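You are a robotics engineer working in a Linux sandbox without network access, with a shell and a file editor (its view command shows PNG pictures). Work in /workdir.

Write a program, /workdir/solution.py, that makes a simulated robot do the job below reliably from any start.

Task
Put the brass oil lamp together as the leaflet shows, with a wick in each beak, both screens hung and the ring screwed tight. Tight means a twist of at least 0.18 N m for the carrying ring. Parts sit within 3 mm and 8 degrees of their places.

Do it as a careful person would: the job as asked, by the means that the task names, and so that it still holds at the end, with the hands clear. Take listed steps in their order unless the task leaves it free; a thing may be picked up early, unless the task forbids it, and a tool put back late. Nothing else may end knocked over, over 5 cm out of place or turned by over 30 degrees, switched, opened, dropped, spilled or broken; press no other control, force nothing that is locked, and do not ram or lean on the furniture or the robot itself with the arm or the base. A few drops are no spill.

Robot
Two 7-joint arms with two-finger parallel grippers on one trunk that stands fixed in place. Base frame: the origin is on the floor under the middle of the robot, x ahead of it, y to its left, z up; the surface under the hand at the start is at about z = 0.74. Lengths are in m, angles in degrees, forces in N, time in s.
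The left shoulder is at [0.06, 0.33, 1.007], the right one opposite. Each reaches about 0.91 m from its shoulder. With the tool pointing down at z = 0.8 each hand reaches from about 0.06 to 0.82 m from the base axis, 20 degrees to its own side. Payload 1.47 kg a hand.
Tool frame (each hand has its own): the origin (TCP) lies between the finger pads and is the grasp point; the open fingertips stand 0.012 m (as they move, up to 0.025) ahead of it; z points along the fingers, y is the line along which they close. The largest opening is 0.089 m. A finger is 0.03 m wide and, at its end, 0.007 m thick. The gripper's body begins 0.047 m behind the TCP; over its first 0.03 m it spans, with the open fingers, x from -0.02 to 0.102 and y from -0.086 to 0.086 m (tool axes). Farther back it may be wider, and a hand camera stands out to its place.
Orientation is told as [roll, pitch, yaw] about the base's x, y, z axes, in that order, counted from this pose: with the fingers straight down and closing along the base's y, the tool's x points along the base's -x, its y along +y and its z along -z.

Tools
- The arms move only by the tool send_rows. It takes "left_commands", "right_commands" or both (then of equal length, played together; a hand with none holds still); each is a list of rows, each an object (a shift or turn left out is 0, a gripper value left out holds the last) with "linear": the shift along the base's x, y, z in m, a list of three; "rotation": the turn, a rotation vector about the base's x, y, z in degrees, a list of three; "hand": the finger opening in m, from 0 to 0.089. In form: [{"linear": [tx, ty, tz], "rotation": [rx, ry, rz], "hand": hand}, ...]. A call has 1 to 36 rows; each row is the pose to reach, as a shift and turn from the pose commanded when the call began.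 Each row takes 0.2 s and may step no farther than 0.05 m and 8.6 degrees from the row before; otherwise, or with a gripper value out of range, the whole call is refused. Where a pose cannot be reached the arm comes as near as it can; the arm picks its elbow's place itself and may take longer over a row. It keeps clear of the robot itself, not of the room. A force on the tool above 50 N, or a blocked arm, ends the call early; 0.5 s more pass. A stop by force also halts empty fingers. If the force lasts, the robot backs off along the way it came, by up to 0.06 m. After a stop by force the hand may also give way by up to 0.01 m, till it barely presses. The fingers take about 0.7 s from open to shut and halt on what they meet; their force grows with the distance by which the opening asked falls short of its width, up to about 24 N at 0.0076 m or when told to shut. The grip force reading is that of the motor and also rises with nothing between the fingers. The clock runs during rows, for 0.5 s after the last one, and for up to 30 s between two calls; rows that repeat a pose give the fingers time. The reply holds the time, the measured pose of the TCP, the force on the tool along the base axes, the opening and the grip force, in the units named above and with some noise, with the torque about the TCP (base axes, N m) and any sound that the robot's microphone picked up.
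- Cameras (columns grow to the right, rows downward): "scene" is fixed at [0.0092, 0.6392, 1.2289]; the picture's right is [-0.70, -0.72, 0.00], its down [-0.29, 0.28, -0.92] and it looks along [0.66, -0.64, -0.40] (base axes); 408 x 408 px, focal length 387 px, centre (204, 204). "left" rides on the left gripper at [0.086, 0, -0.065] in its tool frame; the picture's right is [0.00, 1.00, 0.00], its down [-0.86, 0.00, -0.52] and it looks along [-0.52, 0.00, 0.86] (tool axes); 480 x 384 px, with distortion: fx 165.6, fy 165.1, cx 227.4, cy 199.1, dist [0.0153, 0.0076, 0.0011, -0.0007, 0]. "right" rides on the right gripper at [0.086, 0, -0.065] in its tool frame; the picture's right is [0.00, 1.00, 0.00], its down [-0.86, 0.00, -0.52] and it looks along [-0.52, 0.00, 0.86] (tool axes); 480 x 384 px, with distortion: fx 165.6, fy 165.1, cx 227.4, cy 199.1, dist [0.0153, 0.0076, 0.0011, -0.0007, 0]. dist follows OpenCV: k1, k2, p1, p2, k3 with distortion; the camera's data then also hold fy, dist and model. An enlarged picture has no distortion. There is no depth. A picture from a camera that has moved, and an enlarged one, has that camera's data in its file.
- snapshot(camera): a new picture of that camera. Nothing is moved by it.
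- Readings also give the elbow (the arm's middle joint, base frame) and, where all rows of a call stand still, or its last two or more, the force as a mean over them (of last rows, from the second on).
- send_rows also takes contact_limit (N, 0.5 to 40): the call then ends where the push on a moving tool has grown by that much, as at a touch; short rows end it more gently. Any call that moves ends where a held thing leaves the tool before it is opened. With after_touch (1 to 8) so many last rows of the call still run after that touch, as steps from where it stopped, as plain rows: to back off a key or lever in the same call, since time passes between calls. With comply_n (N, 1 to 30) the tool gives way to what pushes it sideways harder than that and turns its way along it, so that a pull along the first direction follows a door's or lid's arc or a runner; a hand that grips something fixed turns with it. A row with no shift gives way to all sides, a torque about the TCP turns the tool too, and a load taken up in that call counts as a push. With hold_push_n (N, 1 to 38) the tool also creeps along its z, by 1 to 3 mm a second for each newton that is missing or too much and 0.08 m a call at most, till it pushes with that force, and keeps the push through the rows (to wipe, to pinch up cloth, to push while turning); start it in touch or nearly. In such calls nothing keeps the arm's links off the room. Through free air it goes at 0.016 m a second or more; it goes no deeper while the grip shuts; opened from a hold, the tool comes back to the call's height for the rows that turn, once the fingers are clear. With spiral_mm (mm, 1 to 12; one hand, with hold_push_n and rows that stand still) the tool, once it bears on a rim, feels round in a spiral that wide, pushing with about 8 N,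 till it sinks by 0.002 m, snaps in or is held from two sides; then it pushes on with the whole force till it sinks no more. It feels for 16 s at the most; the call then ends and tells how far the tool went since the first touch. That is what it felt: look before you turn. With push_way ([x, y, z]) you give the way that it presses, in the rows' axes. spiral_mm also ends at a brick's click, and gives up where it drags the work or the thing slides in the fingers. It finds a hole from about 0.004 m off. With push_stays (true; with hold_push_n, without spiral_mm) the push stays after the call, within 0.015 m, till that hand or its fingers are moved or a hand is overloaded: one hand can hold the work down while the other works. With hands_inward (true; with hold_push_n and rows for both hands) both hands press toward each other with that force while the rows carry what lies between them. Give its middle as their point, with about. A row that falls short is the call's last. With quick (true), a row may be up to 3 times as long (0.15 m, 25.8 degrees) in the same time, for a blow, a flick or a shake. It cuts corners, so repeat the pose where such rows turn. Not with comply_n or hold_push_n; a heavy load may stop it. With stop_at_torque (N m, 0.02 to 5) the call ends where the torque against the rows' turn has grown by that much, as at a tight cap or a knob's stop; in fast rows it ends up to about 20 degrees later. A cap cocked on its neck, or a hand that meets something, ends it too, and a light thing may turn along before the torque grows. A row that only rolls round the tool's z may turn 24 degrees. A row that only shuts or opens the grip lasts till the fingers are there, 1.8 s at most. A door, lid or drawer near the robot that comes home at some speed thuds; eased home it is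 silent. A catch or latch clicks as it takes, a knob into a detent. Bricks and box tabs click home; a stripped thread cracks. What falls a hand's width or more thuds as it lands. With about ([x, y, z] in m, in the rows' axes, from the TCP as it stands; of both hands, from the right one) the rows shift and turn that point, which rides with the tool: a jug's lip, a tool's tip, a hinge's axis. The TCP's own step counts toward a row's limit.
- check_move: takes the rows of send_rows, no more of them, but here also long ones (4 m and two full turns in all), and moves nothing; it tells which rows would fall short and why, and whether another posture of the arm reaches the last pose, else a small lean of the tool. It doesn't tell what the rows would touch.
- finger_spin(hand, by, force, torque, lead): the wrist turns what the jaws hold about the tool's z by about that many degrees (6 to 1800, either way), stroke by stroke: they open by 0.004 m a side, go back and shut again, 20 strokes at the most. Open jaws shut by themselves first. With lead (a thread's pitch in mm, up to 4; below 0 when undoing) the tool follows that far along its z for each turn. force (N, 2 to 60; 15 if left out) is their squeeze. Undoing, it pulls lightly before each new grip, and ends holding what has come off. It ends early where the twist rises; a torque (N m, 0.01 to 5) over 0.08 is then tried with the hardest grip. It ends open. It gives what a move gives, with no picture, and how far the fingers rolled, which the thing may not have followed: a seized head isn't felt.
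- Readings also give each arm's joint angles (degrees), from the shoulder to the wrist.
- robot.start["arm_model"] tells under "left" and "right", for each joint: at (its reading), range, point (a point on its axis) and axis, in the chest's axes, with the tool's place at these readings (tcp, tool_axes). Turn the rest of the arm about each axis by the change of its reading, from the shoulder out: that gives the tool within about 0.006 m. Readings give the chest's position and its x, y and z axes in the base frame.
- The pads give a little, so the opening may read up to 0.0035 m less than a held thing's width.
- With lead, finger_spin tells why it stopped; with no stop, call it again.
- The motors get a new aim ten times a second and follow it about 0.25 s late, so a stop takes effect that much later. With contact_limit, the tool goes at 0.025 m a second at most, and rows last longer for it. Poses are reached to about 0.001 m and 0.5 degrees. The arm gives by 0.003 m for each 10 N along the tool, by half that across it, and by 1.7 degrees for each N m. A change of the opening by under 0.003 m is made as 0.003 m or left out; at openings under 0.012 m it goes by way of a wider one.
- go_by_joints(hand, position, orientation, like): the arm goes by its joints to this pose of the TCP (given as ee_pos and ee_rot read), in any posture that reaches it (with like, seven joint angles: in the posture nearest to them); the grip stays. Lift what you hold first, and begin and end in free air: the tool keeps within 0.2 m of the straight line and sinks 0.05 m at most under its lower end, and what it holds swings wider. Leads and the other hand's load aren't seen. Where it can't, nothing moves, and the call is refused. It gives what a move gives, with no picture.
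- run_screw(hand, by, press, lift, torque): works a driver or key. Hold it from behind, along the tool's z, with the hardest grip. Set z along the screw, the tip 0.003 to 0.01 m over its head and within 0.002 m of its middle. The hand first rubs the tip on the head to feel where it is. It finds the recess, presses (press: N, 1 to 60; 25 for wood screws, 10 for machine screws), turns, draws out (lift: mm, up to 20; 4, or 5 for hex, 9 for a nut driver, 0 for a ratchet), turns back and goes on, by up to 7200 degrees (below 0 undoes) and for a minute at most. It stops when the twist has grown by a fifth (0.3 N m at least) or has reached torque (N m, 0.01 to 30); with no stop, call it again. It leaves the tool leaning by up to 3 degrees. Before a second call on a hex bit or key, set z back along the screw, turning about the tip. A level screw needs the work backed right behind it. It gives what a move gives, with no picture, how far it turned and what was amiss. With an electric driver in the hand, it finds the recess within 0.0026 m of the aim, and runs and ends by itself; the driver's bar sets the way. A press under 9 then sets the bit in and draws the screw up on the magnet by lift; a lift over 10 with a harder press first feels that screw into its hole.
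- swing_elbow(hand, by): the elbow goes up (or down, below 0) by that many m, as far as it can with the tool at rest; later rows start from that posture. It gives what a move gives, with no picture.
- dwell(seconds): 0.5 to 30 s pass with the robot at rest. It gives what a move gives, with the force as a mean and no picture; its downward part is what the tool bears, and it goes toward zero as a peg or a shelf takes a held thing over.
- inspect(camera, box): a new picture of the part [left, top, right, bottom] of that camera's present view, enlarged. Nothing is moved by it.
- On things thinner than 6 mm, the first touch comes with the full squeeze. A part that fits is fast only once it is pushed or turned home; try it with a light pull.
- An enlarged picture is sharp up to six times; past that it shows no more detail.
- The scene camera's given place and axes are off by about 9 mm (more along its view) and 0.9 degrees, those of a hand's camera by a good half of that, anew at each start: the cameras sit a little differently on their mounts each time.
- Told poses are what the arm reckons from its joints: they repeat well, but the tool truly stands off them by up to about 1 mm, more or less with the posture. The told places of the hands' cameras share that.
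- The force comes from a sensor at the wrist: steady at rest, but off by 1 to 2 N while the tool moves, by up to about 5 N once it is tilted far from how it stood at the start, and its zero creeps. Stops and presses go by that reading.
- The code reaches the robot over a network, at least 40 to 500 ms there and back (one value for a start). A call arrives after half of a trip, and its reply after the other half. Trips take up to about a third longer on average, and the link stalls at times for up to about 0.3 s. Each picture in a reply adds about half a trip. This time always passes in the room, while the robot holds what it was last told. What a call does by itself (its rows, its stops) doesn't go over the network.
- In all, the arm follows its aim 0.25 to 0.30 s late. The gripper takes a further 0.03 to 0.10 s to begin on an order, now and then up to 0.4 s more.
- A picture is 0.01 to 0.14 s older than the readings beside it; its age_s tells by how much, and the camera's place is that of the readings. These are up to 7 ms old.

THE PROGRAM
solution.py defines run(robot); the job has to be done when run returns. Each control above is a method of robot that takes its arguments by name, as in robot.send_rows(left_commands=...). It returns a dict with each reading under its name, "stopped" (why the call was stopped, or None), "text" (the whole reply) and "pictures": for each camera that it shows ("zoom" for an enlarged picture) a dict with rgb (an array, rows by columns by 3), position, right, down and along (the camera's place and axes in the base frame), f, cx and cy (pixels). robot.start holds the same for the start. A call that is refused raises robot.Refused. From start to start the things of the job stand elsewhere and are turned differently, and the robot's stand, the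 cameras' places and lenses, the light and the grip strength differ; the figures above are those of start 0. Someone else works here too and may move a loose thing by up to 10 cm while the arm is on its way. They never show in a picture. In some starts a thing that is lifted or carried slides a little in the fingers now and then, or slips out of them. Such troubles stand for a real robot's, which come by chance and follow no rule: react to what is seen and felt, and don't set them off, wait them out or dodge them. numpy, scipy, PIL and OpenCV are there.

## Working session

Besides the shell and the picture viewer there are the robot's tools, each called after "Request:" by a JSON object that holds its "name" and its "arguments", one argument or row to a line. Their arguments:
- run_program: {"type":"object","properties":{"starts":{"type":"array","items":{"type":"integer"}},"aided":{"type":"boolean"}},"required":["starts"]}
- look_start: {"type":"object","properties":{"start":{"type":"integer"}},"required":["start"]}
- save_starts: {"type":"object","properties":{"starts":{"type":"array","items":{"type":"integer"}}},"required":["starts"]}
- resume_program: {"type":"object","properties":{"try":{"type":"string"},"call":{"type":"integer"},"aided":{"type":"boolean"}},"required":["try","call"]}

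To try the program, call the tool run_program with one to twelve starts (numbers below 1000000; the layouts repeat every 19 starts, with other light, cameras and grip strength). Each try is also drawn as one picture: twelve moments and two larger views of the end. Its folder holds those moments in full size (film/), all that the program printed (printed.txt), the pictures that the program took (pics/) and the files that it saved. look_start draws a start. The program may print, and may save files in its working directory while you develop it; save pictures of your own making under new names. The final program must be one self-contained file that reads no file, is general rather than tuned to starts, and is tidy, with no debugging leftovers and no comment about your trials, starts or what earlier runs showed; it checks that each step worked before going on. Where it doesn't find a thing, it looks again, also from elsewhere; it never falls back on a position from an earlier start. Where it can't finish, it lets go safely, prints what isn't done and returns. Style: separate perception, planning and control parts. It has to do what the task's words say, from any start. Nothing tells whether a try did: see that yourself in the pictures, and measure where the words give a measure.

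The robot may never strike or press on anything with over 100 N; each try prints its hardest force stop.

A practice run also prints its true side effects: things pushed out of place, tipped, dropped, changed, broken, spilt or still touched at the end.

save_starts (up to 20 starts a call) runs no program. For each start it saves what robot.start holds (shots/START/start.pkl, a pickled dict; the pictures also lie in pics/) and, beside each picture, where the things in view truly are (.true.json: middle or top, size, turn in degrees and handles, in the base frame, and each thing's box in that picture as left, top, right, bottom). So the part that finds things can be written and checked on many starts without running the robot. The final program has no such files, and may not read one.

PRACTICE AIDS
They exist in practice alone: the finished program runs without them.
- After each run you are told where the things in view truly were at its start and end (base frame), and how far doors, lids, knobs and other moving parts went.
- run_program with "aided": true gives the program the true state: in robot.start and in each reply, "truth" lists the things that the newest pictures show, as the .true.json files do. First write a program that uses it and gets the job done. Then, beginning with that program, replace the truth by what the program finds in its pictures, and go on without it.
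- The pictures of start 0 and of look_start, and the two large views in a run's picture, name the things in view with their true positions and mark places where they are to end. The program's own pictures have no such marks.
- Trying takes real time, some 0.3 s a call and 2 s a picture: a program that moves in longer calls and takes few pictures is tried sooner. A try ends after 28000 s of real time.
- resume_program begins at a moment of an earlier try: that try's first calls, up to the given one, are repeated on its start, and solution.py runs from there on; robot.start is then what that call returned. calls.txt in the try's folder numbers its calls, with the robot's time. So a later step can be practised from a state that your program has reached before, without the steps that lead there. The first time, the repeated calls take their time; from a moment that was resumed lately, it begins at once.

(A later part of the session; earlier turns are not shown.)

```bash
cd /workdir && ls -la . src dev runs | head -100 && wc -l src/* dev/*.py
```

```text
.:
total 76
drwxr-xr-x  9 agent agent  4096 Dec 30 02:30 .
drwxr-xr-x 22 root  root   4096 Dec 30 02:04 ..
drwxr-xr-x  2 agent agent  4096 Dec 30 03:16 dev
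-rw-r--r--  1 agent agent   521 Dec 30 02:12 mont.py
drwxr-xr-x  2 agent agent  4096 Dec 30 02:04 pics
drwxr-xr-x 35 agent agent  4096 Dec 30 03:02 runs
drwxr-xr-x 21 agent agent  4096 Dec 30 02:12 shots
-rw-r--r--  1 agent agent   448 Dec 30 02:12 show.py
-rw-r--r--  1 agent agent 27018 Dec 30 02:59 solution.py
drwxr-xr-x  2 agent agent  4096 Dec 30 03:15 src
drwxr-xr-x  3 agent agent  4096 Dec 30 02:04 start0
drwxr-xr-x  2 agent agent  4096 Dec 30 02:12 v

dev:
total 92
drwxr-xr-x 2 agent agent 4096 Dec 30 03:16 .
drwxr-xr-x 9 agent agent 4096 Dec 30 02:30 ..
-rw-r--r-- 1 agent agent 2623 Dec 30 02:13 base.py
-rw-r--r-- 1 agent agent 1275 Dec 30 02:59 e1.py
-rw-r--r-- 1 agent agent 3051 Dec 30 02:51 e2.py
-rw-r--r-- 1 agent agent  748 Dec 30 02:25 kin0.py
-rw-r--r-- 1 agent agent 2470 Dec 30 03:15 lib.py
-rw-r--r-- 1 agent agent 2970 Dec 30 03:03 mfit.py
-rw-r--r-- 1 agent agent 2876 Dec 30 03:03 models.txt
-rw-r--r-- 1 agent agent 3532 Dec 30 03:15 scene0.pkl
-rw-r--r-- 1 agent agent 3532 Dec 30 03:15 scene1.pkl
-rw-r--r-- 1 agent agent 3532 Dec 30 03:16 scene2.pkl
-rw-r--r-- 1 agent agent 3532 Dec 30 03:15 scene4.pkl
-rw-r--r-- 1 agent agent 3532 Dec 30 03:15 scene5.pkl
-rw-r--r-- 1 agent agent 3532 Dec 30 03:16 scene6.pkl
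-rw-r--r-- 1 agent agent 1121 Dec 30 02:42 t1.py
-rw-r--r-- 1 agent agent 1868 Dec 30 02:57 t2.py
-rw-r--r-- 1 agent agent  806 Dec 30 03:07 t3.py
-rw-r--r-- 1 agent agent 1383 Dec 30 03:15 tfind.py
-rw-r--r-- 1 agent agent  291 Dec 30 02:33 truth.py
-rwxr-xr-x 1 agent agent  211 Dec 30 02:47 xb.sh
-rw-r--r-- 1 agent agent 4881 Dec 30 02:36 xbot.py

runs:
total 140
drwxr-xr-x 35 agent agent 4096 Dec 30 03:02 .
drwxr-xr-x  9 agent agent 4096 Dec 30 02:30 ..
drwxr-xr-x  4 agent agent 4096 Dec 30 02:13 002_start0
drwxr-xr-x  4 agent agent 4096 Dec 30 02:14 003_start5
drwxr-xr-x  4 agent agent 4096 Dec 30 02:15 004_start5
drwxr-xr-x  4 agent agent 4096 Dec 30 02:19 005_start5
drwxr-xr-x  4 agent agent 4096 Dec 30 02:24 006_start1
drwxr-xr-x  4 agent agent 4096 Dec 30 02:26 007_start9
drwxr-xr-x  4 agent agent 4096 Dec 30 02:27 008_start9
drwxr-xr-x  4 agent agent 4096 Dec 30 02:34 009_start13
drwxr-xr-x  4 agent agent 4096 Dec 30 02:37 010_start0
drwxr-xr-x  4 agent agent 4096 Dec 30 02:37 010_start4
drwxr-xr-x  4 agent agent 4096 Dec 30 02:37 010_start5
drwxr-xr-x  4 agent agent 4096 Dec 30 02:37 010_start6
drwxr-xr-x  4 agent agent 4096 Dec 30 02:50 011_start5
drwxr-xr-x  4 agent agent 4096 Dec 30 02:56 012_start5
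drwxr-xr-x  4 agent agent 4096 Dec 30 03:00 013_start0
drwxr-xr-x  4 agent agent 4096 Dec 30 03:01 013_start1
drwxr-xr-x  4 agent agent 4096 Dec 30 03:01 013_start2
drwxr-xr-x  4 agent agent 4096 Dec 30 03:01 013_start3
drwxr-xr-x  4 agent agent 4096 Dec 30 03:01 013_start4
drwxr-xr-x  4 agent agent 4096 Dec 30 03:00 013_start5
drwxr-xr-x  4 agent agent 4096 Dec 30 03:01 013_start6
drwxr-xr-x  4 agent agent 4096 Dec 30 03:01 013_start7
drwxr-xr-x  4 agent agent 4096 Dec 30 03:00 013_start8
drwxr-xr-x  4 agent agent 4096 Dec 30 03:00 013_start9
drwxr-xr-x  4 agent agent 4096 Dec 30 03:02 014_start10
drwxr-xr-x  4 agent agent 4096 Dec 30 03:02 014_start11
drwxr-xr-x  4 agent agent 4096 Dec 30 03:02 014_start12
drwxr-xr-x  4 agent agent 4096 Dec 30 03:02 014_start13
drwxr-xr-x  4 agent agent 4096 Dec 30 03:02 014_start14
drwxr-xr-x  4 agent agent 4096 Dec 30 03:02 014_start15
drwxr-xr-x  4 agent agent 4096 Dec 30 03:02 014_start16
drwxr-xr-x  4 agent agent 4096 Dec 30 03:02 014_start17
drwxr-xr-x  4 agent agent 4096 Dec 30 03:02 014_start18

src:
total 68
drwxr-xr-x 2 agent agent  4096 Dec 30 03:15 .
drwxr-xr-x 9 agent agent  4096 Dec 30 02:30 ..
-rw-r--r-- 1 agent agent  3000 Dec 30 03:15 a_geometry.py
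-rw-r--r-- 1 agent agent  6831 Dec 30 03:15 b_shapes.py
-rw-r--r-- 1 agent agent 14200 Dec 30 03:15 c_vision.py
-rw-r--r-- 1 agent agent 13219 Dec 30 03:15 c_vision_find.py
-rw-r--r-- 1 agent agent 12853 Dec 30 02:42 d_kinematics.py
   99 src/a_geometry.py
  122 src/b_shapes.py
  289 src/c_vision.py
  261 src/c_vision_find.py
  243 src/d_kinematics.py
   51 dev/base.py
   24 dev/e1.py
   42 dev/e2.py
   14 dev/kin0.py
   37 dev/lib.py
   53 dev/mfit.py
   14 dev/t1.py
   28 dev/t2.py
   14 dev/t3.py
   16 dev/tfind.py
    6 dev/truth.py
   74 dev/xbot.py
 1387 total
```

```bash
cd /workdir && cat src/a_geometry.py src/b_shapes.py
```

```text
"""Puts the brass oil lamp together in the order of its leaflet.

Lengths are in metres and angles in radians unless a name says otherwise; poses are 4x4 matrices.
"""
import itertools
from dataclasses import dataclass, field, replace
from functools import cache, cached_property

import cv2
import numpy as np
from scipy.sparse.csgraph import shortest_path
from scipy.spatial import ConvexHull, cKDTree
from scipy.spatial.transform import Rotation

# ======================================================================================
# Geometry
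# ======================================================================================

MM = 0.001
DEG = np.pi / 180
X, Y, Z = np.eye(3)


def pose(position=(0, 0, 0), turn=None):
    """A pose from a position and a rotation matrix."""
    result = np.eye(4)
    result[:3, 3] = position
    if turn is not None:
        result[:3, :3] = turn
    return result


def spin(axis, angle):
    """A turn about an axis through the origin."""
    return pose(turn=Rotation.from_rotvec(np.asarray(axis, float) * angle).as_matrix())


def twist(step, about=(0, 0, 0)):
    """The motion that turns by the vector step[3:] about a point and then shifts by step[:3]."""
    return pose(np.add(about, step[:3])) @ spin(step[3:], 1) @ pose(np.negative(about))


def inverse(frame):
    return pose(-frame[:3, :3].T @ frame[:3, 3], frame[:3, :3].T)


def carry(frame, points):
    """Points of a frame, expressed in the frame's parent."""
    return np.asarray(points) @ frame[:3, :3].T + frame[:3, 3]


def turn_between(a, b):
    """The rotation vector that takes the axes of pose a to those of pose b (also for stacks)."""
    return Rotation.from_matrix(b[..., :3, :3] @ np.swapaxes(a[..., :3, :3], -1, -2)).as_rotvec()


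def blend(a, b, share):
    """The pose that lies a share of the straight way from a to b."""
    return twist(share * np.r_[b[:3, 3] - a[:3, 3], turn_between(a, b)], a[:3, 3]) @ a


def straight_way(a, b, stride, angle):
    """Poses from a (left out) to b, no farther apart than the stride and the angle."""
    count = max(norm(b[:3, 3] - a[:3, 3]) / stride, norm(turn_between(a, b)) / angle, 1)
    count = int(np.ceil(count - 1e-6))
    return [blend(a, b, (i + 1) / count) for i in range(count)]


def norm(vectors):
    return np.linalg.norm(vectors, axis=-1)


def unit(vectors):
    return vectors / np.maximum(np.linalg.norm(vectors, axis=-1, keepdims=True), 1e-12)


def wrap(angle, period=2 * np.pi):
    return (angle + period / 2) % period - period / 2


def heading(vector):
    return np.arctan2(vector[1], vector[0])


def raised(frame, height):
    return pose(height * Z) @ frame


TOOL_DOWN = spin(Y, np.pi)


def tool_pose(position, degrees):
    """The tool's pose from the robot's readings."""
    return pose(position, Rotation.from_euler("xyz", degrees, degrees=True).as_matrix()) @ TOOL_DOWN


def tool_angles(frame):
    return Rotation.from_matrix((frame @ TOOL_DOWN)[:3, :3]).as_euler("xyz", degrees=True)


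# ======================================================================================
# The things on the table, as unions of convex pieces (sizes in mm)
# ======================================================================================

BRASS, WOOD, PAPER, BOARD = "brass", "wood", "paper", "board"
CORNERS = np.array(list(itertools.product((-1, 1), repeat=3)))


def circle(radius, sides):
    angles = np.arange(sides) * 2 * np.pi / sides
    return radius * np.c_[np.cos(angles), np.sin(angles)]


def lathe(*profile, sides=24, at=(0, 0, 0)):
    """A convex turned piece, from the (radius, height) points of its profile."""
    return MM * (np.vstack([np.c_[circle(r, sides), np.full(sides, z)] for r, z in profile]) + at)


def block(xs, ys, zs):
    return MM * np.array(list(itertools.product(xs, ys, zs)), float)


def around(pieces, count):
    """The pieces, repeated evenly about the z axis."""
    return [carry(spin(Z, 2 * np.pi * i / count), piece) for i in range(count) for piece in pieces]


def hoop(height, section, sides=18):
    """An upright ring of straight pieces, from the (radius, y) points of its section."""
    ends = [[(r * c, y, height + r * s) for r, y in section] for c, s in circle(1, sides)]
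    return [MM * np.array(ends[i - 1] + ends[i]) for i in range(sides)]


class Shape:
    """Convex pieces of one colour, and pieces of other colours that only hide them or stand in the way.

    `order` is how often it repeats about its z axis (0 if it is round). `rests` are the ways in which it
    is usually found: its tilts and its turns about its own axis, in degrees.
    """

    def __init__(self, name, colour, pieces, others=(), order=0, rests=((0, 0),), grain=2.5 * MM):
        self.name, self.colour, self.order, self.rests, self.grain = name, colour, order, rests, grain
        self.pieces, self.others = list(pieces), list(others)
        self.vertices = np.vstack(self.pieces + self.others)
        self.ends = np.cumsum([0] + [len(piece) for piece in self.pieces + self.others])
        self.middle = (self.vertices.min(axis=0) + self.vertices.max(axis=0)) / 2
        self.radius = norm(self.vertices - self.middle).max()
        self.height = self.vertices[:, 2].max()

    @cached_property
    def core(self):
        """Points well inside the coloured pieces."""
        random, count = np.random.default_rng(0), max(60 // len(self.pieces), 2)
        return np.vstack([0.75 * (piece[random.integers(len(piece), size=count)] - piece.mean(axis=0)) + piece.mean(axis=0)
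                          for piece in self.pieces])

    @cached_property
    def cloud(self):
        """Small spheres (x, y, z, radius) spread over the surface."""
        points = []
        for piece in self.pieces + self.others:
            for a, b, c in piece[ConvexHull(piece, qhull_options="QJ").simplices]:
                count = int(max(norm(a - b), norm(b - c), norm(c - a)) / self.grain * 1.3) + 1
                i, j = np.triu_indices(count + 1)
                points.append(a + np.outer(i, b - c) / count + np.outer(j, c - a) / count)
        points = np.vstack(points)
        keep = np.unique(np.round(points / self.grain), axis=0, return_index=True)[1]
        return np.c_[points[keep], np.full(len(keep), self.grain / 4)]

    @cached_property
    def boxes(self):
        """The pieces' bounding boxes: their poses and half sizes."""
        spans = np.array([(piece.min(axis=0), piece.max(axis=0)) for piece in self.pieces])
        return np.array([pose(span.mean(axis=0)) for span in spans]), (spans[:, 1] - spans[:, 0]) / 2


def joined(name, members):
    """One shape from (shape, pose) pairs."""
    return Shape(name, BRASS, [carry(at, piece) for shape, at in members for piece in shape.pieces],
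                 [carry(at, piece) for shape, at in members for piece in shape.others])


FOOT = Shape("foot", BRASS, [
    lathe((61.7, 0), (61.7, 5), (32, 14), sides=48), lathe((32, 14), (20.4, 22), sides=32), lathe((20.4, 22), (12, 30)),
    lathe((12, 30), (10.4, 35)), lathe((10.4, 35), (13.6, 40)),
    *(lathe((3.4, z), (3.4, z + 31), sides=16) for z in range(40, 195, 31)),
    lathe((2.7, 195), (2.7, 207.4), (1.7, 209), sides=16)])
BALUSTER = Shape("baluster", BRASS, [
    lathe((12.6, 0), (10.4, 3)), lathe((10.4, 3), (15.2, 8), (16.7, 12), (14, 18), (8.4, 27)),
    lathe((8.4, 27), (9.1, 32)), lathe((9.1, 32), (12, 38))])
DISH = Shape("drip dish", BRASS, [
    lathe((20, 0), (40, 3), (59.8, 9.2), sides=48), lathe((9, 4), (9, 18)), lathe((9, 18), (11, 20))])
BEAD = Shape("bead", BRASS, [lathe((9.9, 0), (12, 4), (13.2, 8), (13.2, 12), (12, 16), (9.9, 20))])
FONT = Shape("oil font", BRASS, [
    lathe((13.8, 0), (13.8, 6)), lathe((13, 4), (21.6, 10), (25.5, 16), (27, 22), (27, 30), sides=32),
    *around([np.vstack([block([22], (-7.2, 7.2), (10.5, 27)), block([44], (-4.4, 4.4), (16, 27))]),
             lathe((7.8, 14), (7.8, 30), at=(50, 0, 0))], 4)], order=4)
WICK = Shape("wick holder", BRASS, [
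    lathe((3.9, 0), (3.9, 12), sides=16), lathe((7.5, 11.6), (7.5, 13.4), sides=16), lathe((5.9, 12), (5.9, 25.4), sides=16)],
    [lathe((3.5, 25.4), (3.7, 32), (2, 34), sides=12)], rests=((0, 0), (97, 0)))
COVER = Shape("cover", BRASS, [
    lathe((27, 0), (27, 3), (21.3, 7), (14.8, 11), (8, 14), sides=32), lathe((8.9, 13), (8.9, 24)), lathe((8.9, 24), (10.6, 26))])
ARM = Shape("screen arm", BRASS, [
    lathe((10.4, 0), (10.4, 22)),
    *around([block((9, 70), (-2.8, 2.8), (3.4, 10.3)), block((68.7, 79.3), (-7.3, 7.3), (0, 14))], 2)], order=2)
PLATE = Shape("screen", BRASS, [MM * np.array([(x, 25.2 * y, 34 * z) for z, y in circle(1, 10) for x in (-1.9, 0)])],
              order=2, rests=[(tilt, turn) for tilt in (45, 67, 90) for turn in range(-75, 91, 25)])
SCREEN = Shape("screen", BRASS, [
    *PLATE.pieces, block((-18.7, -1.9), (-4.4, 4.4), (12.3, 15.6)), block((-16.3, -11.7), (-4.2, 4.2), (-1, 12.3))], order=1)
RING = Shape("carrying ring", BRASS, [
    lathe((11.7, 0), (11.7, 4.7), (5.2, 18)), *hoop(36.3, [(20.4, 0), (18.6, 3), (15.3, 3), (13.5, 0), (15.3, -3), (18.6, -3)])],
    order=2, rests=((100, 90), (0, 0)))
STAND = Shape("wick stand", WOOD, [
    block((-95, 95), (-25, 25), (0, 9)), *(lathe((10.2, 6), (10.2, 26), sides=12, at=(x, 0, 0)) for x in (-66, -22, 22, 66))],
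    order=2, grain=4 * MM)
REST = Shape("screen rest", WOOD, [
    block((-70, 70), (-35, 35), (0, 10)), *(block((x - 7, x + 7), (-9, 9), (6, 64)) for x in (-26, 46))], order=1, grain=3 * MM)
LEAFLET = Shape("leaflet", PAPER, [MM * np.array([(x, y, z) for y in (-212, 212) for x, z in ((0, 0), (135, 267), (195, 0))])],
                grain=10 * MM)
ROSETTE = MM * np.array([(0, y, z - 4.5) for y, z in circle(15.3, 40)])
STOCK = {STAND: 1, REST: 1, FOOT: 1, DISH: 1, FONT: 1, COVER: 1, ARM: 1, SCREEN: 2, BALUSTER: 1, RING: 1, BEAD: 1, WICK: 4}
```

```bash
cd /workdir && cat src/c_vision.py
```

```text
# ======================================================================================
# Perception: pictures, outlines and pose fitting
# ======================================================================================

FREE = np.array([1, 1, 1, 3, 3, 3.0])
UPRIGHT = np.array([1, 1, 0.05 * MM, 0.03 * DEG, 0.03 * DEG, 3])
MOUNT_PLAY = np.array([6 * MM, 6 * MM, 10 * MM] + [0.8 * DEG] * 3)


@dataclass(eq=False)
class Thing:
    """A shape at a pose. `give` says how far a fit may take it from `anchor`: three shifts, three turns."""
    shape: Shape
    frame: np.ndarray
    give: np.ndarray = field(default_factory=FREE.copy)
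    anchor: np.ndarray = None
    support: float = 0.0
    seen: int = 0

    @property
    def middle(self):
        return carry(self.frame, self.shape.middle)

    @property
    def cloud(self):
        return np.c_[carry(self.frame, self.shape.cloud[:, :3]), self.shape.cloud[:, 3]]


class Camera:
    """A hand's camera: where the robot says it rides, what fits add to that, and the table's colour in it."""

    def __init__(self, picture, tool):
        self.told = inverse(tool) @ picture_pose(picture)
        self.lens = picture["f"], picture["cx"], picture["cy"]
        self.size = picture["rgb"].shape[1::-1]
        self.correction = np.eye(4)
        self.table_colour = np.ones(3)

    @property
    def mount(self):
        return self.told @ self.correction


def picture_pose(picture):
    axes = np.array([picture["right"], picture["down"], picture["along"]], float).T
    return pose(picture["position"], Rotation.from_matrix(axes).as_matrix())


def ramp(values, low, high):
    return np.clip((values - low) / (high - low), 0, 1)


class View:
    """Enlarged pictures from one place of a hand's camera, joined. `load` is a held shape and its grip."""

    def __init__(self, pictures, camera, opening, load=None):
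        self.camera, self.opening, self.load = camera, opening, load
        self.told, self.f = picture_pose(pictures[0]), pictures[0]["f"]
        centres = np.array([(picture["cx"], picture["cy"]) for picture in pictures]) - 0.5
        self.centre = centres.max(axis=0)
        self.size = (self.centre - centres.min(axis=0) + pictures[0]["rgb"].shape[1::-1]).astype(int)
        self.rgb = np.zeros((*self.size[::-1], 3), np.uint8)
        for picture, centre in zip(pictures, centres):
            shift = np.c_[np.eye(2), self.centre - centre]
            cv2.warpAffine(picture["rgb"], shift, self.size.tolist(), self.rgb, borderMode=cv2.BORDER_TRANSPARENT)

    @property
    def frame(self):
        return self.told @ self.camera.correction

    @property
    def tool(self):
        return self.told @ inverse(self.camera.told)

    def project(self, points):
        """Pixels and depths of points."""
        local = carry(inverse(self.frame), points)
        return self.f * local[..., :2] / np.maximum(local[..., 2:], 1e-3) + self.centre, local[..., 2]

    def meet(self, pixels, heights):
        """Where the rays through pixels reach these heights."""
        frame = self.frame
        rays = np.c_[(np.atleast_2d(pixels) - self.centre) / self.f, np.ones(len(np.atleast_2d(pixels)))] @ frame[:3, :3].T
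        return frame[:3, 3] + rays * ((heights - frame[2, 3]) / np.minimum(rays[:, 2], -1e-3))[:, None]

    def holds(self, pixels, margin=0):
        return np.all((pixels >= margin) & (pixels <= self.size - 1 - margin), axis=-1)

    @cached_property
    def colours(self):
        """For each material: how much each pixel looks like it (0 to 1), and a channel that steps at its edges."""
        rgb = cv2.GaussianBlur(self.rgb.astype(np.float32), (0, 0), 0.7)
        red, green, blue = cv2.split(rgb / self.camera.table_colour.astype(np.float32))
        yellow, ruddy = (green - blue) / (green + 0.12), (red - green) / (green + 0.12)
        glint = ramp(rgb[..., 0], 240, 252) * ramp(rgb[..., 1], 228, 248)
        wood = ramp(ruddy - 0.55 * yellow, 0.05, 0.13) * ramp(yellow, -0.08, -0.02)
        brass = np.maximum(ramp(yellow, 0.14, 0.34) * (1 - wood), glint)
        paper = ramp(-yellow, 0.03, 0.09) * ramp(yellow, -0.3, -0.22) * ramp(green, 0.3, 0.45)
        board = ramp(-abs(yellow - 0.02), -0.11, -0.06) * ramp(-abs(ruddy), -0.08, -0.04) * ramp(green, 0.3, 0.45)
        return {BRASS: (brass, np.maximum(green - blue + 0.35 * (green - red), 0.45 * glint)), WOOD: (wood, wood),
                PAPER: (paper, paper), BOARD: (board, board)}

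    @cached_property
    def detail(self):
        """How sharply the colour changes at each pixel."""
        logs = np.log(cv2.GaussianBlur(self.rgb.astype(np.float32), (0, 0), 0.8) + 20)
        return np.minimum(cv2.morphologyEx(logs, cv2.MORPH_GRADIENT, np.ones((3, 3))).mean(axis=2), 0.25)

    def hulls(self, shape, frame):
        """The pixels of a shape's vertices, and for each piece in view the vertices on its outline."""
        pixels, depths = self.project(carry(frame, shape.vertices))
        low, high = np.minimum.reduceat(pixels, shape.ends[:-1]), np.maximum.reduceat(pixels, shape.ends[:-1])
        shown = np.all((high > 0) & (low < self.size), axis=1) & (np.minimum.reduceat(depths, shape.ends[:-1]) > 0.02)
        flat = pixels.astype(np.float32)
        return pixels, {i: shape.ends[i] + cv2.convexHull(flat[shape.ends[i]:shape.ends[i + 1]], returnPoints=False)[:, 0]
                        for i in np.flatnonzero(shown)}

    def may_show(self, thing):
        pixel, depth = self.project(thing.middle)
        reach = thing.shape.radius
        return depth > -reach and (depth < 2 * reach or self.holds(pixel, -2 * self.f * reach / depth))

    def cover(self, things):
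        """The mask of the pixels that the things cover."""
        mask = np.zeros(self.size[::-1], np.uint8)
        for thing in things:
            if self.may_show(thing):
                paint(mask, *self.hulls(thing.shape, thing.frame))
        return mask

    def hidden(self, points, things=()):
        """Which points the hand or one of the wooden things hides."""
        poses, halves = hand_boxes(self.opening)
        sets = [(self.tool @ poses[:-2], halves[:-2] + MM)]
        sets += [(thing.frame @ thing.shape.boxes[0], thing.shape.boxes[1] - MM) for thing in things]
        poses, halves = (np.concatenate(column) for column in zip(*sets))
        eye = self.frame[:3, 3]
        origins = np.einsum("bi,bij->bj", eye - poses[:, :3, 3], poses[:, :3, :3])
        rates = 1 / (np.einsum("ni,bij->nbj", points - eye, poses[:, :3, :3]) + 1e-12)
        near, far = (-halves - origins) * rates, (halves - origins) * rates
        enter, leave = np.minimum(near, far).max(axis=2), np.maximum(near, far).min(axis=2)
        return np.any((enter < leave) & (enter < 1) & (enter > 0), axis=1)


def paint(mask, pixels, hulls):
    for hull in hulls.values():
        cv2.fillConvexPoly(mask, np.round(np.clip(pixels[hull], -2e4, 2e4) * 8).astype(np.int32), 1, shift=3)


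def lookup(image, pixels, interpolation=cv2.INTER_LINEAR):
    pixels = np.asarray(pixels, np.float32)
    grid = pixels.reshape(len(pixels), -1, 2)
    found = cv2.remap(image, grid, None, interpolation, borderMode=cv2.BORDER_REPLICATE)
    return found.reshape(pixels.shape[:-1] + image.shape[2:])


@dataclass
class Edges:
    """Points of an outline: where they are, their pixels and outward directions, and what the picture says."""
    points: np.ndarray
    pixels: np.ndarray
    normals: np.ndarray
    between: np.ndarray
    offsets: np.ndarray = None
    weights: np.ndarray = None


def trace(thing, view, clutter, wooden, spacing=4.0):
    """The points of a thing's outline that should show against another colour, or None."""
    if not view.may_show(thing):
        return None
    pixels, hulls = view.hulls(thing.shape, thing.frame)
    own = [hull for i, hull in hulls.items() if i < len(thing.shape.pieces)]
    if not own:
        return None
    a, b = np.concatenate(own), np.concatenate([np.roll(hull, -1) for hull in own])
    lengths = norm(pixels[b] - pixels[a])
    run = np.cumsum(lengths)
    stations = np.arange(spacing / 2, run[-1], spacing)
    k = np.searchsorted(run, stations)
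    a, b, share = a[k], b[k], (1 - (run[k] - stations) / lengths[k])[:, None]
    vertices = carry(thing.frame, thing.shape.vertices)
    points = vertices[a] * (1 - share) + vertices[b] * share
    spots, normals = view.project(points)[0], unit(pixels[b] - pixels[a])[:, ::-1] * (1, -1)
    keep = np.flatnonzero(view.holds(spots, 5))
    if len(keep) == 0:
        return None
    mask = clutter.copy()
    paint(mask, pixels, hulls)
    probes = spots[keep, None] + normals[keep, None] * np.array([2.0, 4.0])[:, None]
    keep = keep[~lookup(mask, probes, cv2.INTER_NEAREST).any(axis=1)]
    if len(keep):
        keep = keep[~view.hidden(points[keep], wooden)]
    if len(keep) < 4:
        return None
    return Edges(points[keep], spots[keep], normals[keep], np.c_[a, b, share][keep])


def seek(edges, view, colour, reach):
    """Finds, along each outline point's normal, where the colour ends. `reach` is in pixels."""
    likeness, channel = view.colours[colour]
    steps = np.arange(-np.ceil(reach) - 3, np.ceil(reach) + 4)
    across = edges.normals[:, ::-1] * (1, -1)
    line = edges.pixels[:, None] + edges.normals[:, None] * steps[:, None]
    likeness = sum(lookup(likeness, line + side * across[:, None]) for side in (-0.7, 0.7)) / 2
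    channel = sum(lookup(channel, line + side * across[:, None]) for side in (-0.7, 0.7)) / 2
    contrast = (likeness[:, 1:-5] + likeness[:, 2:-4] - likeness[:, 4:-2] - likeness[:, 5:-1]) / 2
    best = np.argmax(contrast * (1 - 0.5 * (steps[3:-3] / (reach + 1)) ** 2), axis=1)
    rows = np.arange(len(best))
    window = best[:, None] + np.arange(6)
    slopes = np.maximum(-np.diff(channel, axis=1), 0)[rows[:, None], window] ** 2 + 1e-9
    edges.offsets = (slopes * (steps[window] + 0.5)).sum(axis=1) / slopes.sum(axis=1)
    edges.weights = ramp(contrast[rows, best], 0.15, 0.5)
    return edges


def leverage(edges, view):
    """Pixels along the normal that each outline point moves for each metre along x, y and z."""
    frame = view.frame
    local = carry(inverse(frame), edges.points)
    rates = np.c_[edges.normals, -np.sum(edges.normals * local[:, :2], axis=1) / local[:, 2]]
    return (view.f * rates / local[:, 2:]) @ frame[:3, :3].T


def surroundings(thing, view, scene):
    """The mask of what is not to be mistaken for the thing in a view, and the wooden things that may hide it."""
    others = [other for other in scene if other is not thing and other.shape.colour != PAPER]
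    near = [other for other in others if other.shape.colour == BRASS or thing.shape.colour != BRASS]
    mask = view.cover(near + view_load(view))
    return cv2.dilate(mask, np.ones((3, 3))), [other for other in others if other.shape.colour == WOOD]


def view_load(view):
    return [Thing(view.load[0], view.tool @ view.load[1])] if view.load else []


def fit(things, views, scene, reaches=(6, 4, 2, 1.5, 1), cameras=()):
    """Moves the things (and the given cameras) until their outlines meet the edges in the views.

    `reaches` are the search widths in mm, one for each round. Afterwards each thing's `support` is
    the share of its outline that lies on an edge, and `seen` the number of points that count.
    """
    size = 6 * (len(things) + len(cameras))
    pairs = [(i, view, surroundings(thing, view, scene)) for i, thing in enumerate(things)
             for view in views if view.may_show(thing)]
    for thing in things:
        thing.anchor = thing.frame if thing.anchor is None else thing.anchor
    for reach in (*reaches, None):
        blocks, hits = [], np.zeros((len(things), 2))
        for i, view, around_it in pairs:
            edges = trace(things[i], view, *around_it)
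            if edges is None:
                continue
            per_mm = view.f * MM / np.median(view.project(edges.points)[1])
            width = max((reach or 1) * per_mm, 2.5)
            seek(edges, view, things[i].shape.colour, width)
            hits[i] += np.sum(edges.weights * (abs(edges.offsets) < max(1.5, 0.7 * per_mm))), len(edges.weights)
            rates = leverage(edges, view)
            columns, rows = list(range(6 * i, 6 * i + 6)), [rates, np.cross(edges.points - things[i].middle, rates)]
            if view.camera in cameras:
                first = 6 * (len(things) + cameras.index(view.camera))
                turn, eye = view.frame[:3, :3], view.frame[:3, 3]
                columns += range(first, first + 6)
                rows += [-rates @ turn, -np.cross(edges.points - eye, rates) @ turn]
            blocks.append((columns, np.hstack(rows), edges, width, max(0.8, 0.25 * per_mm)))
        if reach is None:
            break
        pulls = [np.r_[carry(t.anchor, t.shape.middle) - t.middle, turn_between(t.frame, t.anchor)] for t in things]
        pulls += [-np.r_[c.correction[:3, 3], turn_between(np.eye(4), c.correction)] for c in cameras]
        stiffness = np.concatenate([t.give for t in things] + [MOUNT_PLAY] * len(cameras)) ** -2.0
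        damping = np.tile([1 / (5 * MM)] * 3 + [1 / (6 * DEG)] * 3, size // 6) ** 2
        step = np.zeros(size)
        for narrowing in (0.7, 0.45, 0.3):
            normal, right = np.diag(stiffness + damping), stiffness * np.concatenate(pulls)
            for columns, rows, edges, width, noise in blocks:
                misses = (edges.offsets - rows @ step[columns]) / max(narrowing * width, noise)
                weighted = rows * (edges.weights / (1 + misses ** 2) ** 2 / (2 * noise) ** 2)[:, None]
                normal[np.ix_(columns, columns)] += weighted.T @ rows
                right[columns] += weighted.T @ edges.offsets
            step = np.linalg.solve(normal, right)
        step = step.reshape(-1, 6)
        for thing, move in zip(things, step):
            thing.frame = twist(move, thing.middle) @ thing.frame
        for camera, move in zip(cameras, step[len(things):]):
            camera.correction = camera.correction @ twist(move)
    for thing, (good, count) in zip(things, hits):
        thing.support, thing.seen = good / max(count, 1), int(count)
```

```bash
cd /workdir && cat src/c_vision_find.py
```

```text
# ======================================================================================
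# Perception: finding the table and the things on it
# ======================================================================================

TABLE_TOP = 0.74


@dataclass
class Table:
    """The table's edges. Walls stand at its back and at its right."""
    front: float
    back: float
    right: float
    left: float
    top: float = TABLE_TOP

    def holds(self, points, margin=0.0):
        x, y = points[..., 0], points[..., 1]
        return (x > self.front + margin) & (x < self.back - margin) & (y > self.right + margin) & (y < self.left - margin)


def level_grid(xs, ys, height=TABLE_TOP):
    return np.stack(np.broadcast_arrays(xs[:, None], ys, height), axis=-1)


def sample(view, image, points):
    """An image's values where points show, and which points are in the view."""
    pixels, depths = view.project(points.reshape(-1, 3))
    pixels = pixels.reshape(-1, points.shape[-2], 2)
    shown = view.holds(pixels) & (depths.reshape(pixels.shape[:2]) > 0)
    return lookup(image, pixels).reshape(points.shape[:-1] + image.shape[2:]), shown.reshape(points.shape[:-1])


def vote(views, colour, points):
    """How much points look like a material, as the mean over the views that show them."""
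    samples = [sample(view, view.colours[colour][0], points) for view in views]
    return sum(values * shown for values, shown in samples) / np.maximum(sum(shown for _, shown in samples), 1)


def learn_table_colour(view):
    """Takes the commonest colour on the table under the camera as that camera's white."""
    eye = view.frame[:3, 3]
    colours, shown = sample(view, view.rgb, level_grid(np.linspace(0.42, 0.62, 40), eye[1] + np.linspace(-0.22, 0.22, 80)))
    colours = colours[shown] + 1.0
    view.camera.table_colour = np.median(colours / colours[:, 1:2], axis=0) * np.median(colours[:, 1])


def find_table(views):
    """The table's edges, where its colour ends in the wide views."""
    xs, ys = np.arange(0.05, 1.3, 0.004), np.arange(-1.0, 0.9, 0.004)
    samples = [sample(view, view.colours[BOARD][0], level_grid(xs, ys)) for view in views]
    board = np.max([values * shown for values, shown in samples], axis=0)

    def ends(places, profile, inside):
        off = places[profile < 0.5]
        return off[off < inside].max(initial=places[0]), off[off > inside].min(initial=places[-1])

    front, back = ends(xs, np.percentile(board[:, (ys > -0.15) & (ys < 0.4)], 70, axis=1), 0.55)
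    right, left = ends(ys, np.percentile(board[(xs > front + 0.02) & (xs < front + 0.42)], 60, axis=0), 0.0)
    return Table(front, back, right, left)


def find_leaflet(views, table):
    """The leaflet: paper along a leaning face, with bare table before it and beside it."""
    along = np.linspace(-0.2, 0.2, 15)
    face = np.array([(0.5 * z, y, z) for y in along for z in (0.006, 0.015, 0.05)]
                    + [(0.5 * z, y, z) for y in (-0.205, 0.205) for z in np.linspace(0.01, 0.12, 8)])
    bare = np.array([(x, y, 0) for y in along for x in (-0.005, -0.014)]
                    + [(x, y, 0) for y in (-0.22, 0.22) for x in np.linspace(-0.01, 0.03, 6)])
    best = np.array([table.back - 0.28, table.right + 0.4, 0])
    for spans, count in (((0.14, 0.24, 0.4), 15), ((0.025, 0.05, 0.07), 9), ((0.007, 0.013, 0.018), 7)):
        trials = best + np.array(list(itertools.product(np.linspace(-1, 1, count), repeat=3))) * spans
        turns = Rotation.from_rotvec(np.outer(trials[:, 2], Z)).as_matrix()
        places = np.c_[trials[:, :2], np.full(len(trials), table.top)]
        scores = sum(vote(views, colour, points @ np.swapaxes(turns, 1, 2) + places[:, None]).mean(axis=1)
                     for colour, points in ((PAPER, face), (BOARD, bare)))
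        best = trials[np.argmax(scores)]
    return Thing(LEAFLET, pose((*best[:2], table.top)) @ spin(Z, best[2]))


@dataclass
class Patch:
    """A patch of one colour that no known thing explains, in a window of a view."""
    view: View
    corner: np.ndarray
    mask: np.ndarray
    visible: np.ndarray
    centre: np.ndarray
    place: np.ndarray
    area: float


def find_patches(view, colour, scene, table):
    """The unexplained patches of a colour on the table; their areas are in square metres."""
    known = [thing for thing in scene if thing.shape.colour != WOOD or colour == WOOD] + view_load(view)
    margin = 2 * int(1.5 + view.f * MM / (view.frame[2, 3] - table.top)) + 1
    visible = cv2.dilate(view.cover(known), np.ones((margin, margin))) == 0
    steps = np.meshgrid(np.arange(0, view.size[0], 4), np.arange(0, view.size[1], 4))
    over = table.holds(view.meet(np.dstack(steps).reshape(-1, 2), table.top), 0.01 if colour == WOOD else -0.03)
    visible &= over.reshape(steps[0].shape).repeat(4, 0).repeat(4, 1)[:view.size[1], :view.size[0]]
    mask = ((view.colours[colour][0] > 0.5) & visible).astype(np.uint8)
    _, labels, stats, centres = cv2.connectedComponentsWithStats(cv2.morphologyEx(mask, cv2.MORPH_OPEN, np.ones((2, 2))))
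    patches = []
    for label, ((left, top, width, height, count), centre) in enumerate(zip(stats, centres)):
        place = view.meet(centre, table.top + 0.012)[0]
        area = count * (view.project(place)[1] / view.f) ** 2
        if label and count > 25 and area > 70 * MM * MM:
            pad = max(width, height) // 2 + 6
            corner = np.maximum((left - pad, top - pad), 0)
            window = np.s_[corner[1]:top + height + pad, corner[0]:left + width + pad]
            patches.append(Patch(view, corner, labels[window] == label, visible[window], centre, place, area))
    return patches


@cache
def resting_poses(shape, fallen):
    """The poses in which a shape may lie on a level top, with its middle over the origin."""
    rests = shape.rests
    if fallen and shape is not PLATE:
        turns = np.arange(0, 360 / shape.order, 45) if shape.order else [0]
        rests = [(tilt, turn) for tilt in range(20, 181, 20) for turn in turns]
    frames = []
    for tilt, turn in rests:
        span = 360 if tilt % 180 else 360 / shape.order if shape.order else 1
        for yaw in np.arange(0, span, 15 if tilt else 7.5):
            frame = spin(Z, yaw * DEG) @ spin(Y, tilt * DEG) @ spin(Z, turn * DEG)
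            frames.append(pose(-np.r_[carry(frame, shape.middle)[:2], carry(frame, shape.vertices)[:, 2].min()]) @ frame)
    return frames


def match_patch(patch, shape, frames, table):
    """Puts the shape behind the patch in each of the poses: (overlap, pose) for those that are near it."""
    view, matches, area = patch.view, [], patch.mask.sum()
    for frame in frames:
        height = table.top + carry(frame, shape.core.mean(axis=0) * (1, 1, 0.6))[2]
        aim = view.meet(patch.centre, height)[0]
        frame = pose((*aim[:2], table.top)) @ frame
        for last in (False, True):
            mask = np.zeros(patch.mask.shape, np.uint8)
            pixels, hulls = view.hulls(shape, frame)
            paint(mask, pixels - patch.corner, {i: hull for i, hull in hulls.items() if i < len(shape.pieces)})
            moments = cv2.moments(mask & patch.visible, True)
            if not 0.55 < moments["m00"] / area < 2.0:
                break
            if last:
                shared = np.count_nonzero(mask & patch.mask)
                matches.append((shared / (moments["m00"] + area - shared), frame))
            else:
                centre = np.array([moments["m10"], moments["m01"]]) / moments["m00"] + patch.corner
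                frame = pose(aim - view.meet(centre, height)[0]) @ frame
    return [match for match in matches if match[0] > 0.45]


def fill(views, shape, frames):
    """How much of a shape's inside has its colour in the views, for each pose."""
    points = shape.core @ np.swapaxes(frames[:, :3, :3], 1, 2) + frames[:, None, :3, 3]
    return vote(views, shape.colour, points).mean(axis=1)


def guesses(shape, views, scene, table, fallen=False):
    """Poses of a shape that would explain patches in the views, the likeliest first, and their scores."""
    frames, matches, overlaps = resting_poses(shape, fallen), [], []
    outlines = [ConvexHull(carry(frame, shape.vertices)[:, axes]).volume
                for frame in frames[::len(frames) // 8 + 1] for axes in ((0, 1), (1, 2))]
    for view in views:
        for patch in find_patches(view, shape.colour, scene, table):
            if not 0.3 * min(outlines) < patch.area < 2.2 * max(outlines):
                continue
            for overlap, frame in match_patch(patch, shape, frames, table):
                ray = view.frame[:3, 3] - frame[:3, 3]
                lifts = (0, 0.01) if frame[2, 2] < 0.99 else (0,)
                matches += [pose(ray * lift / ray[2]) @ frame for lift in lifts]
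                overlaps += [overlap] * len(lifts)
    if not matches:
        return np.empty((0, 4, 4)), np.empty(0)
    matches = np.array(matches)
    scores = np.array(overlaps) * fill(views, shape, matches) ** 2
    order = np.argsort(-scores)
    return matches[order], scores[order]


def lying(shape, frame):
    """A thing on the table; an upright one is kept upright and on it."""
    return Thing(shape, frame, UPRIGHT if frame[2, 2] > 0.9999 else np.array([0.01] * 3 + [0.4] * 3))


def merit(thing, views):
    return thing.support * fill(views, thing.shape, thing.frame[None])[0] * min(thing.seen / 30, 1)


def find_shape(shape, count, views, scene, table, fallen=False):
    """Up to `count` things of a shape that the scene doesn't hold yet."""
    outline = PLATE if shape is SCREEN else shape
    frames, found = guesses(outline, views, scene, table, fallen)[0], []
    for _ in range(count + 5):
        if len(frames) == 0 or len(found) == count:
            break
        middles = frames[:, :3, :3] @ outline.middle + frames[:, :3, 3]
        near = norm((middles - middles[0])[:, :2]) < 0.012
        rivals, trials = frames[near], []
        while len(rivals) and len(trials) < 4:
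            trials.append(lying(outline, rivals[0]))
            rivals = rivals[norm(turn_between(rivals[0], rivals)) > 30 * DEG]
        shown = [view for view in views if view.may_show(trials[0])]
        for trial in trials:
            fit([trial], shown, scene + found, (7, 5, 4, 3, 2, 1.5, 1))
        best = max(trials, key=lambda trial: merit(trial, shown))
        if merit(best, shown) > 0.5 and not any(overlap(best, other) for other in scene + found):
            found.append(hooked(best, shown, scene + found) if shape is SCREEN else best)
            near |= norm((middles - best.middle)[:, :2]) < 0.6 * outline.radius
        frames = frames[~near]
    return found


def overlap(thing, other):
    """Whether two things would share much of their room."""
    if norm(thing.middle - other.middle) > thing.shape.radius + other.shape.radius or other.shape.colour != thing.shape.colour:
        return False
    return np.mean(cKDTree(other.cloud[:, :3]).query(thing.cloud[:, :3])[0] < 3 * MM) > 0.4


def hooked(plate, views, scene):
    """The screen with this plate, turned so that its rosette and its hook lie where the views show detail."""
    hook = np.vstack([np.linspace(a, b, 6)[1:] for piece in SCREEN.pieces[1:] for a, b in itertools.combinations(piece, 2)
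                      if np.count_nonzero(a - b) == 1 and min(a[0], b[0]) < -3 * MM])
    frames = np.array([plate.frame @ twist(np.r_[0, 0, 0, np.pi * axis], PLATE.middle) for axis in (0 * X, X, Y, Z)])
    scores = np.zeros(4)
    for view in views:
        plain = np.median(sample(view, view.detail, carry(plate.frame, PLATE.core))[0])
        for i, frame in enumerate(frames):
            facing = unit(view.frame[:3, 3] - plate.middle) @ frame[:3, 0]
            values, shown = sample(view, view.detail, carry(frame, ROSETTE if facing > 0 else hook))
            scores[i] += abs(facing) * np.mean((values - plain) * shown) * view.f / view.project(plate.middle)[1]
    sunk = np.array([carry(frame, SCREEN.vertices)[:, 2].min() < TABLE_TOP - 5 * MM for frame in frames])
    screen = lying(SCREEN, frames[np.argmax(scores - 1e3 * sunk)])
    fit([screen], views, scene, (2, 1.5, 1))
    return screen


def calibrate(views, scene, table):
    """Finds how the cameras truly sit on the hands, from the large things that several views show."""
    things = []
    for shape in (FOOT, DISH, FONT, STAND, REST, COVER, ARM):
        frames, scores = guesses(shape, views, scene + things, table)
        if len(frames) and scores[0] > 0.25:
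            things.append(lying(shape, frames[0]))
    cameras = list(dict.fromkeys(view.camera for view in views))
    fit(things, views, scene + things, (20, 16, 12, 9, 6, 4, 3, 2, 1.5), cameras)


def find_things(wanted, views, scene, table):
    """As many of the wanted shapes as the views show, beside the things of the scene."""
    found = []
    for fallen in (False, False, True):
        for shape in STOCK:
            count = wanted.count(shape) - sum(thing.shape is shape for thing in found)
            if count and not (fallen and (shape.colour == WOOD or shape in (FOOT, SCREEN))):
                found += find_shape(shape, count, views, scene + found, table, fallen)
    return found
```

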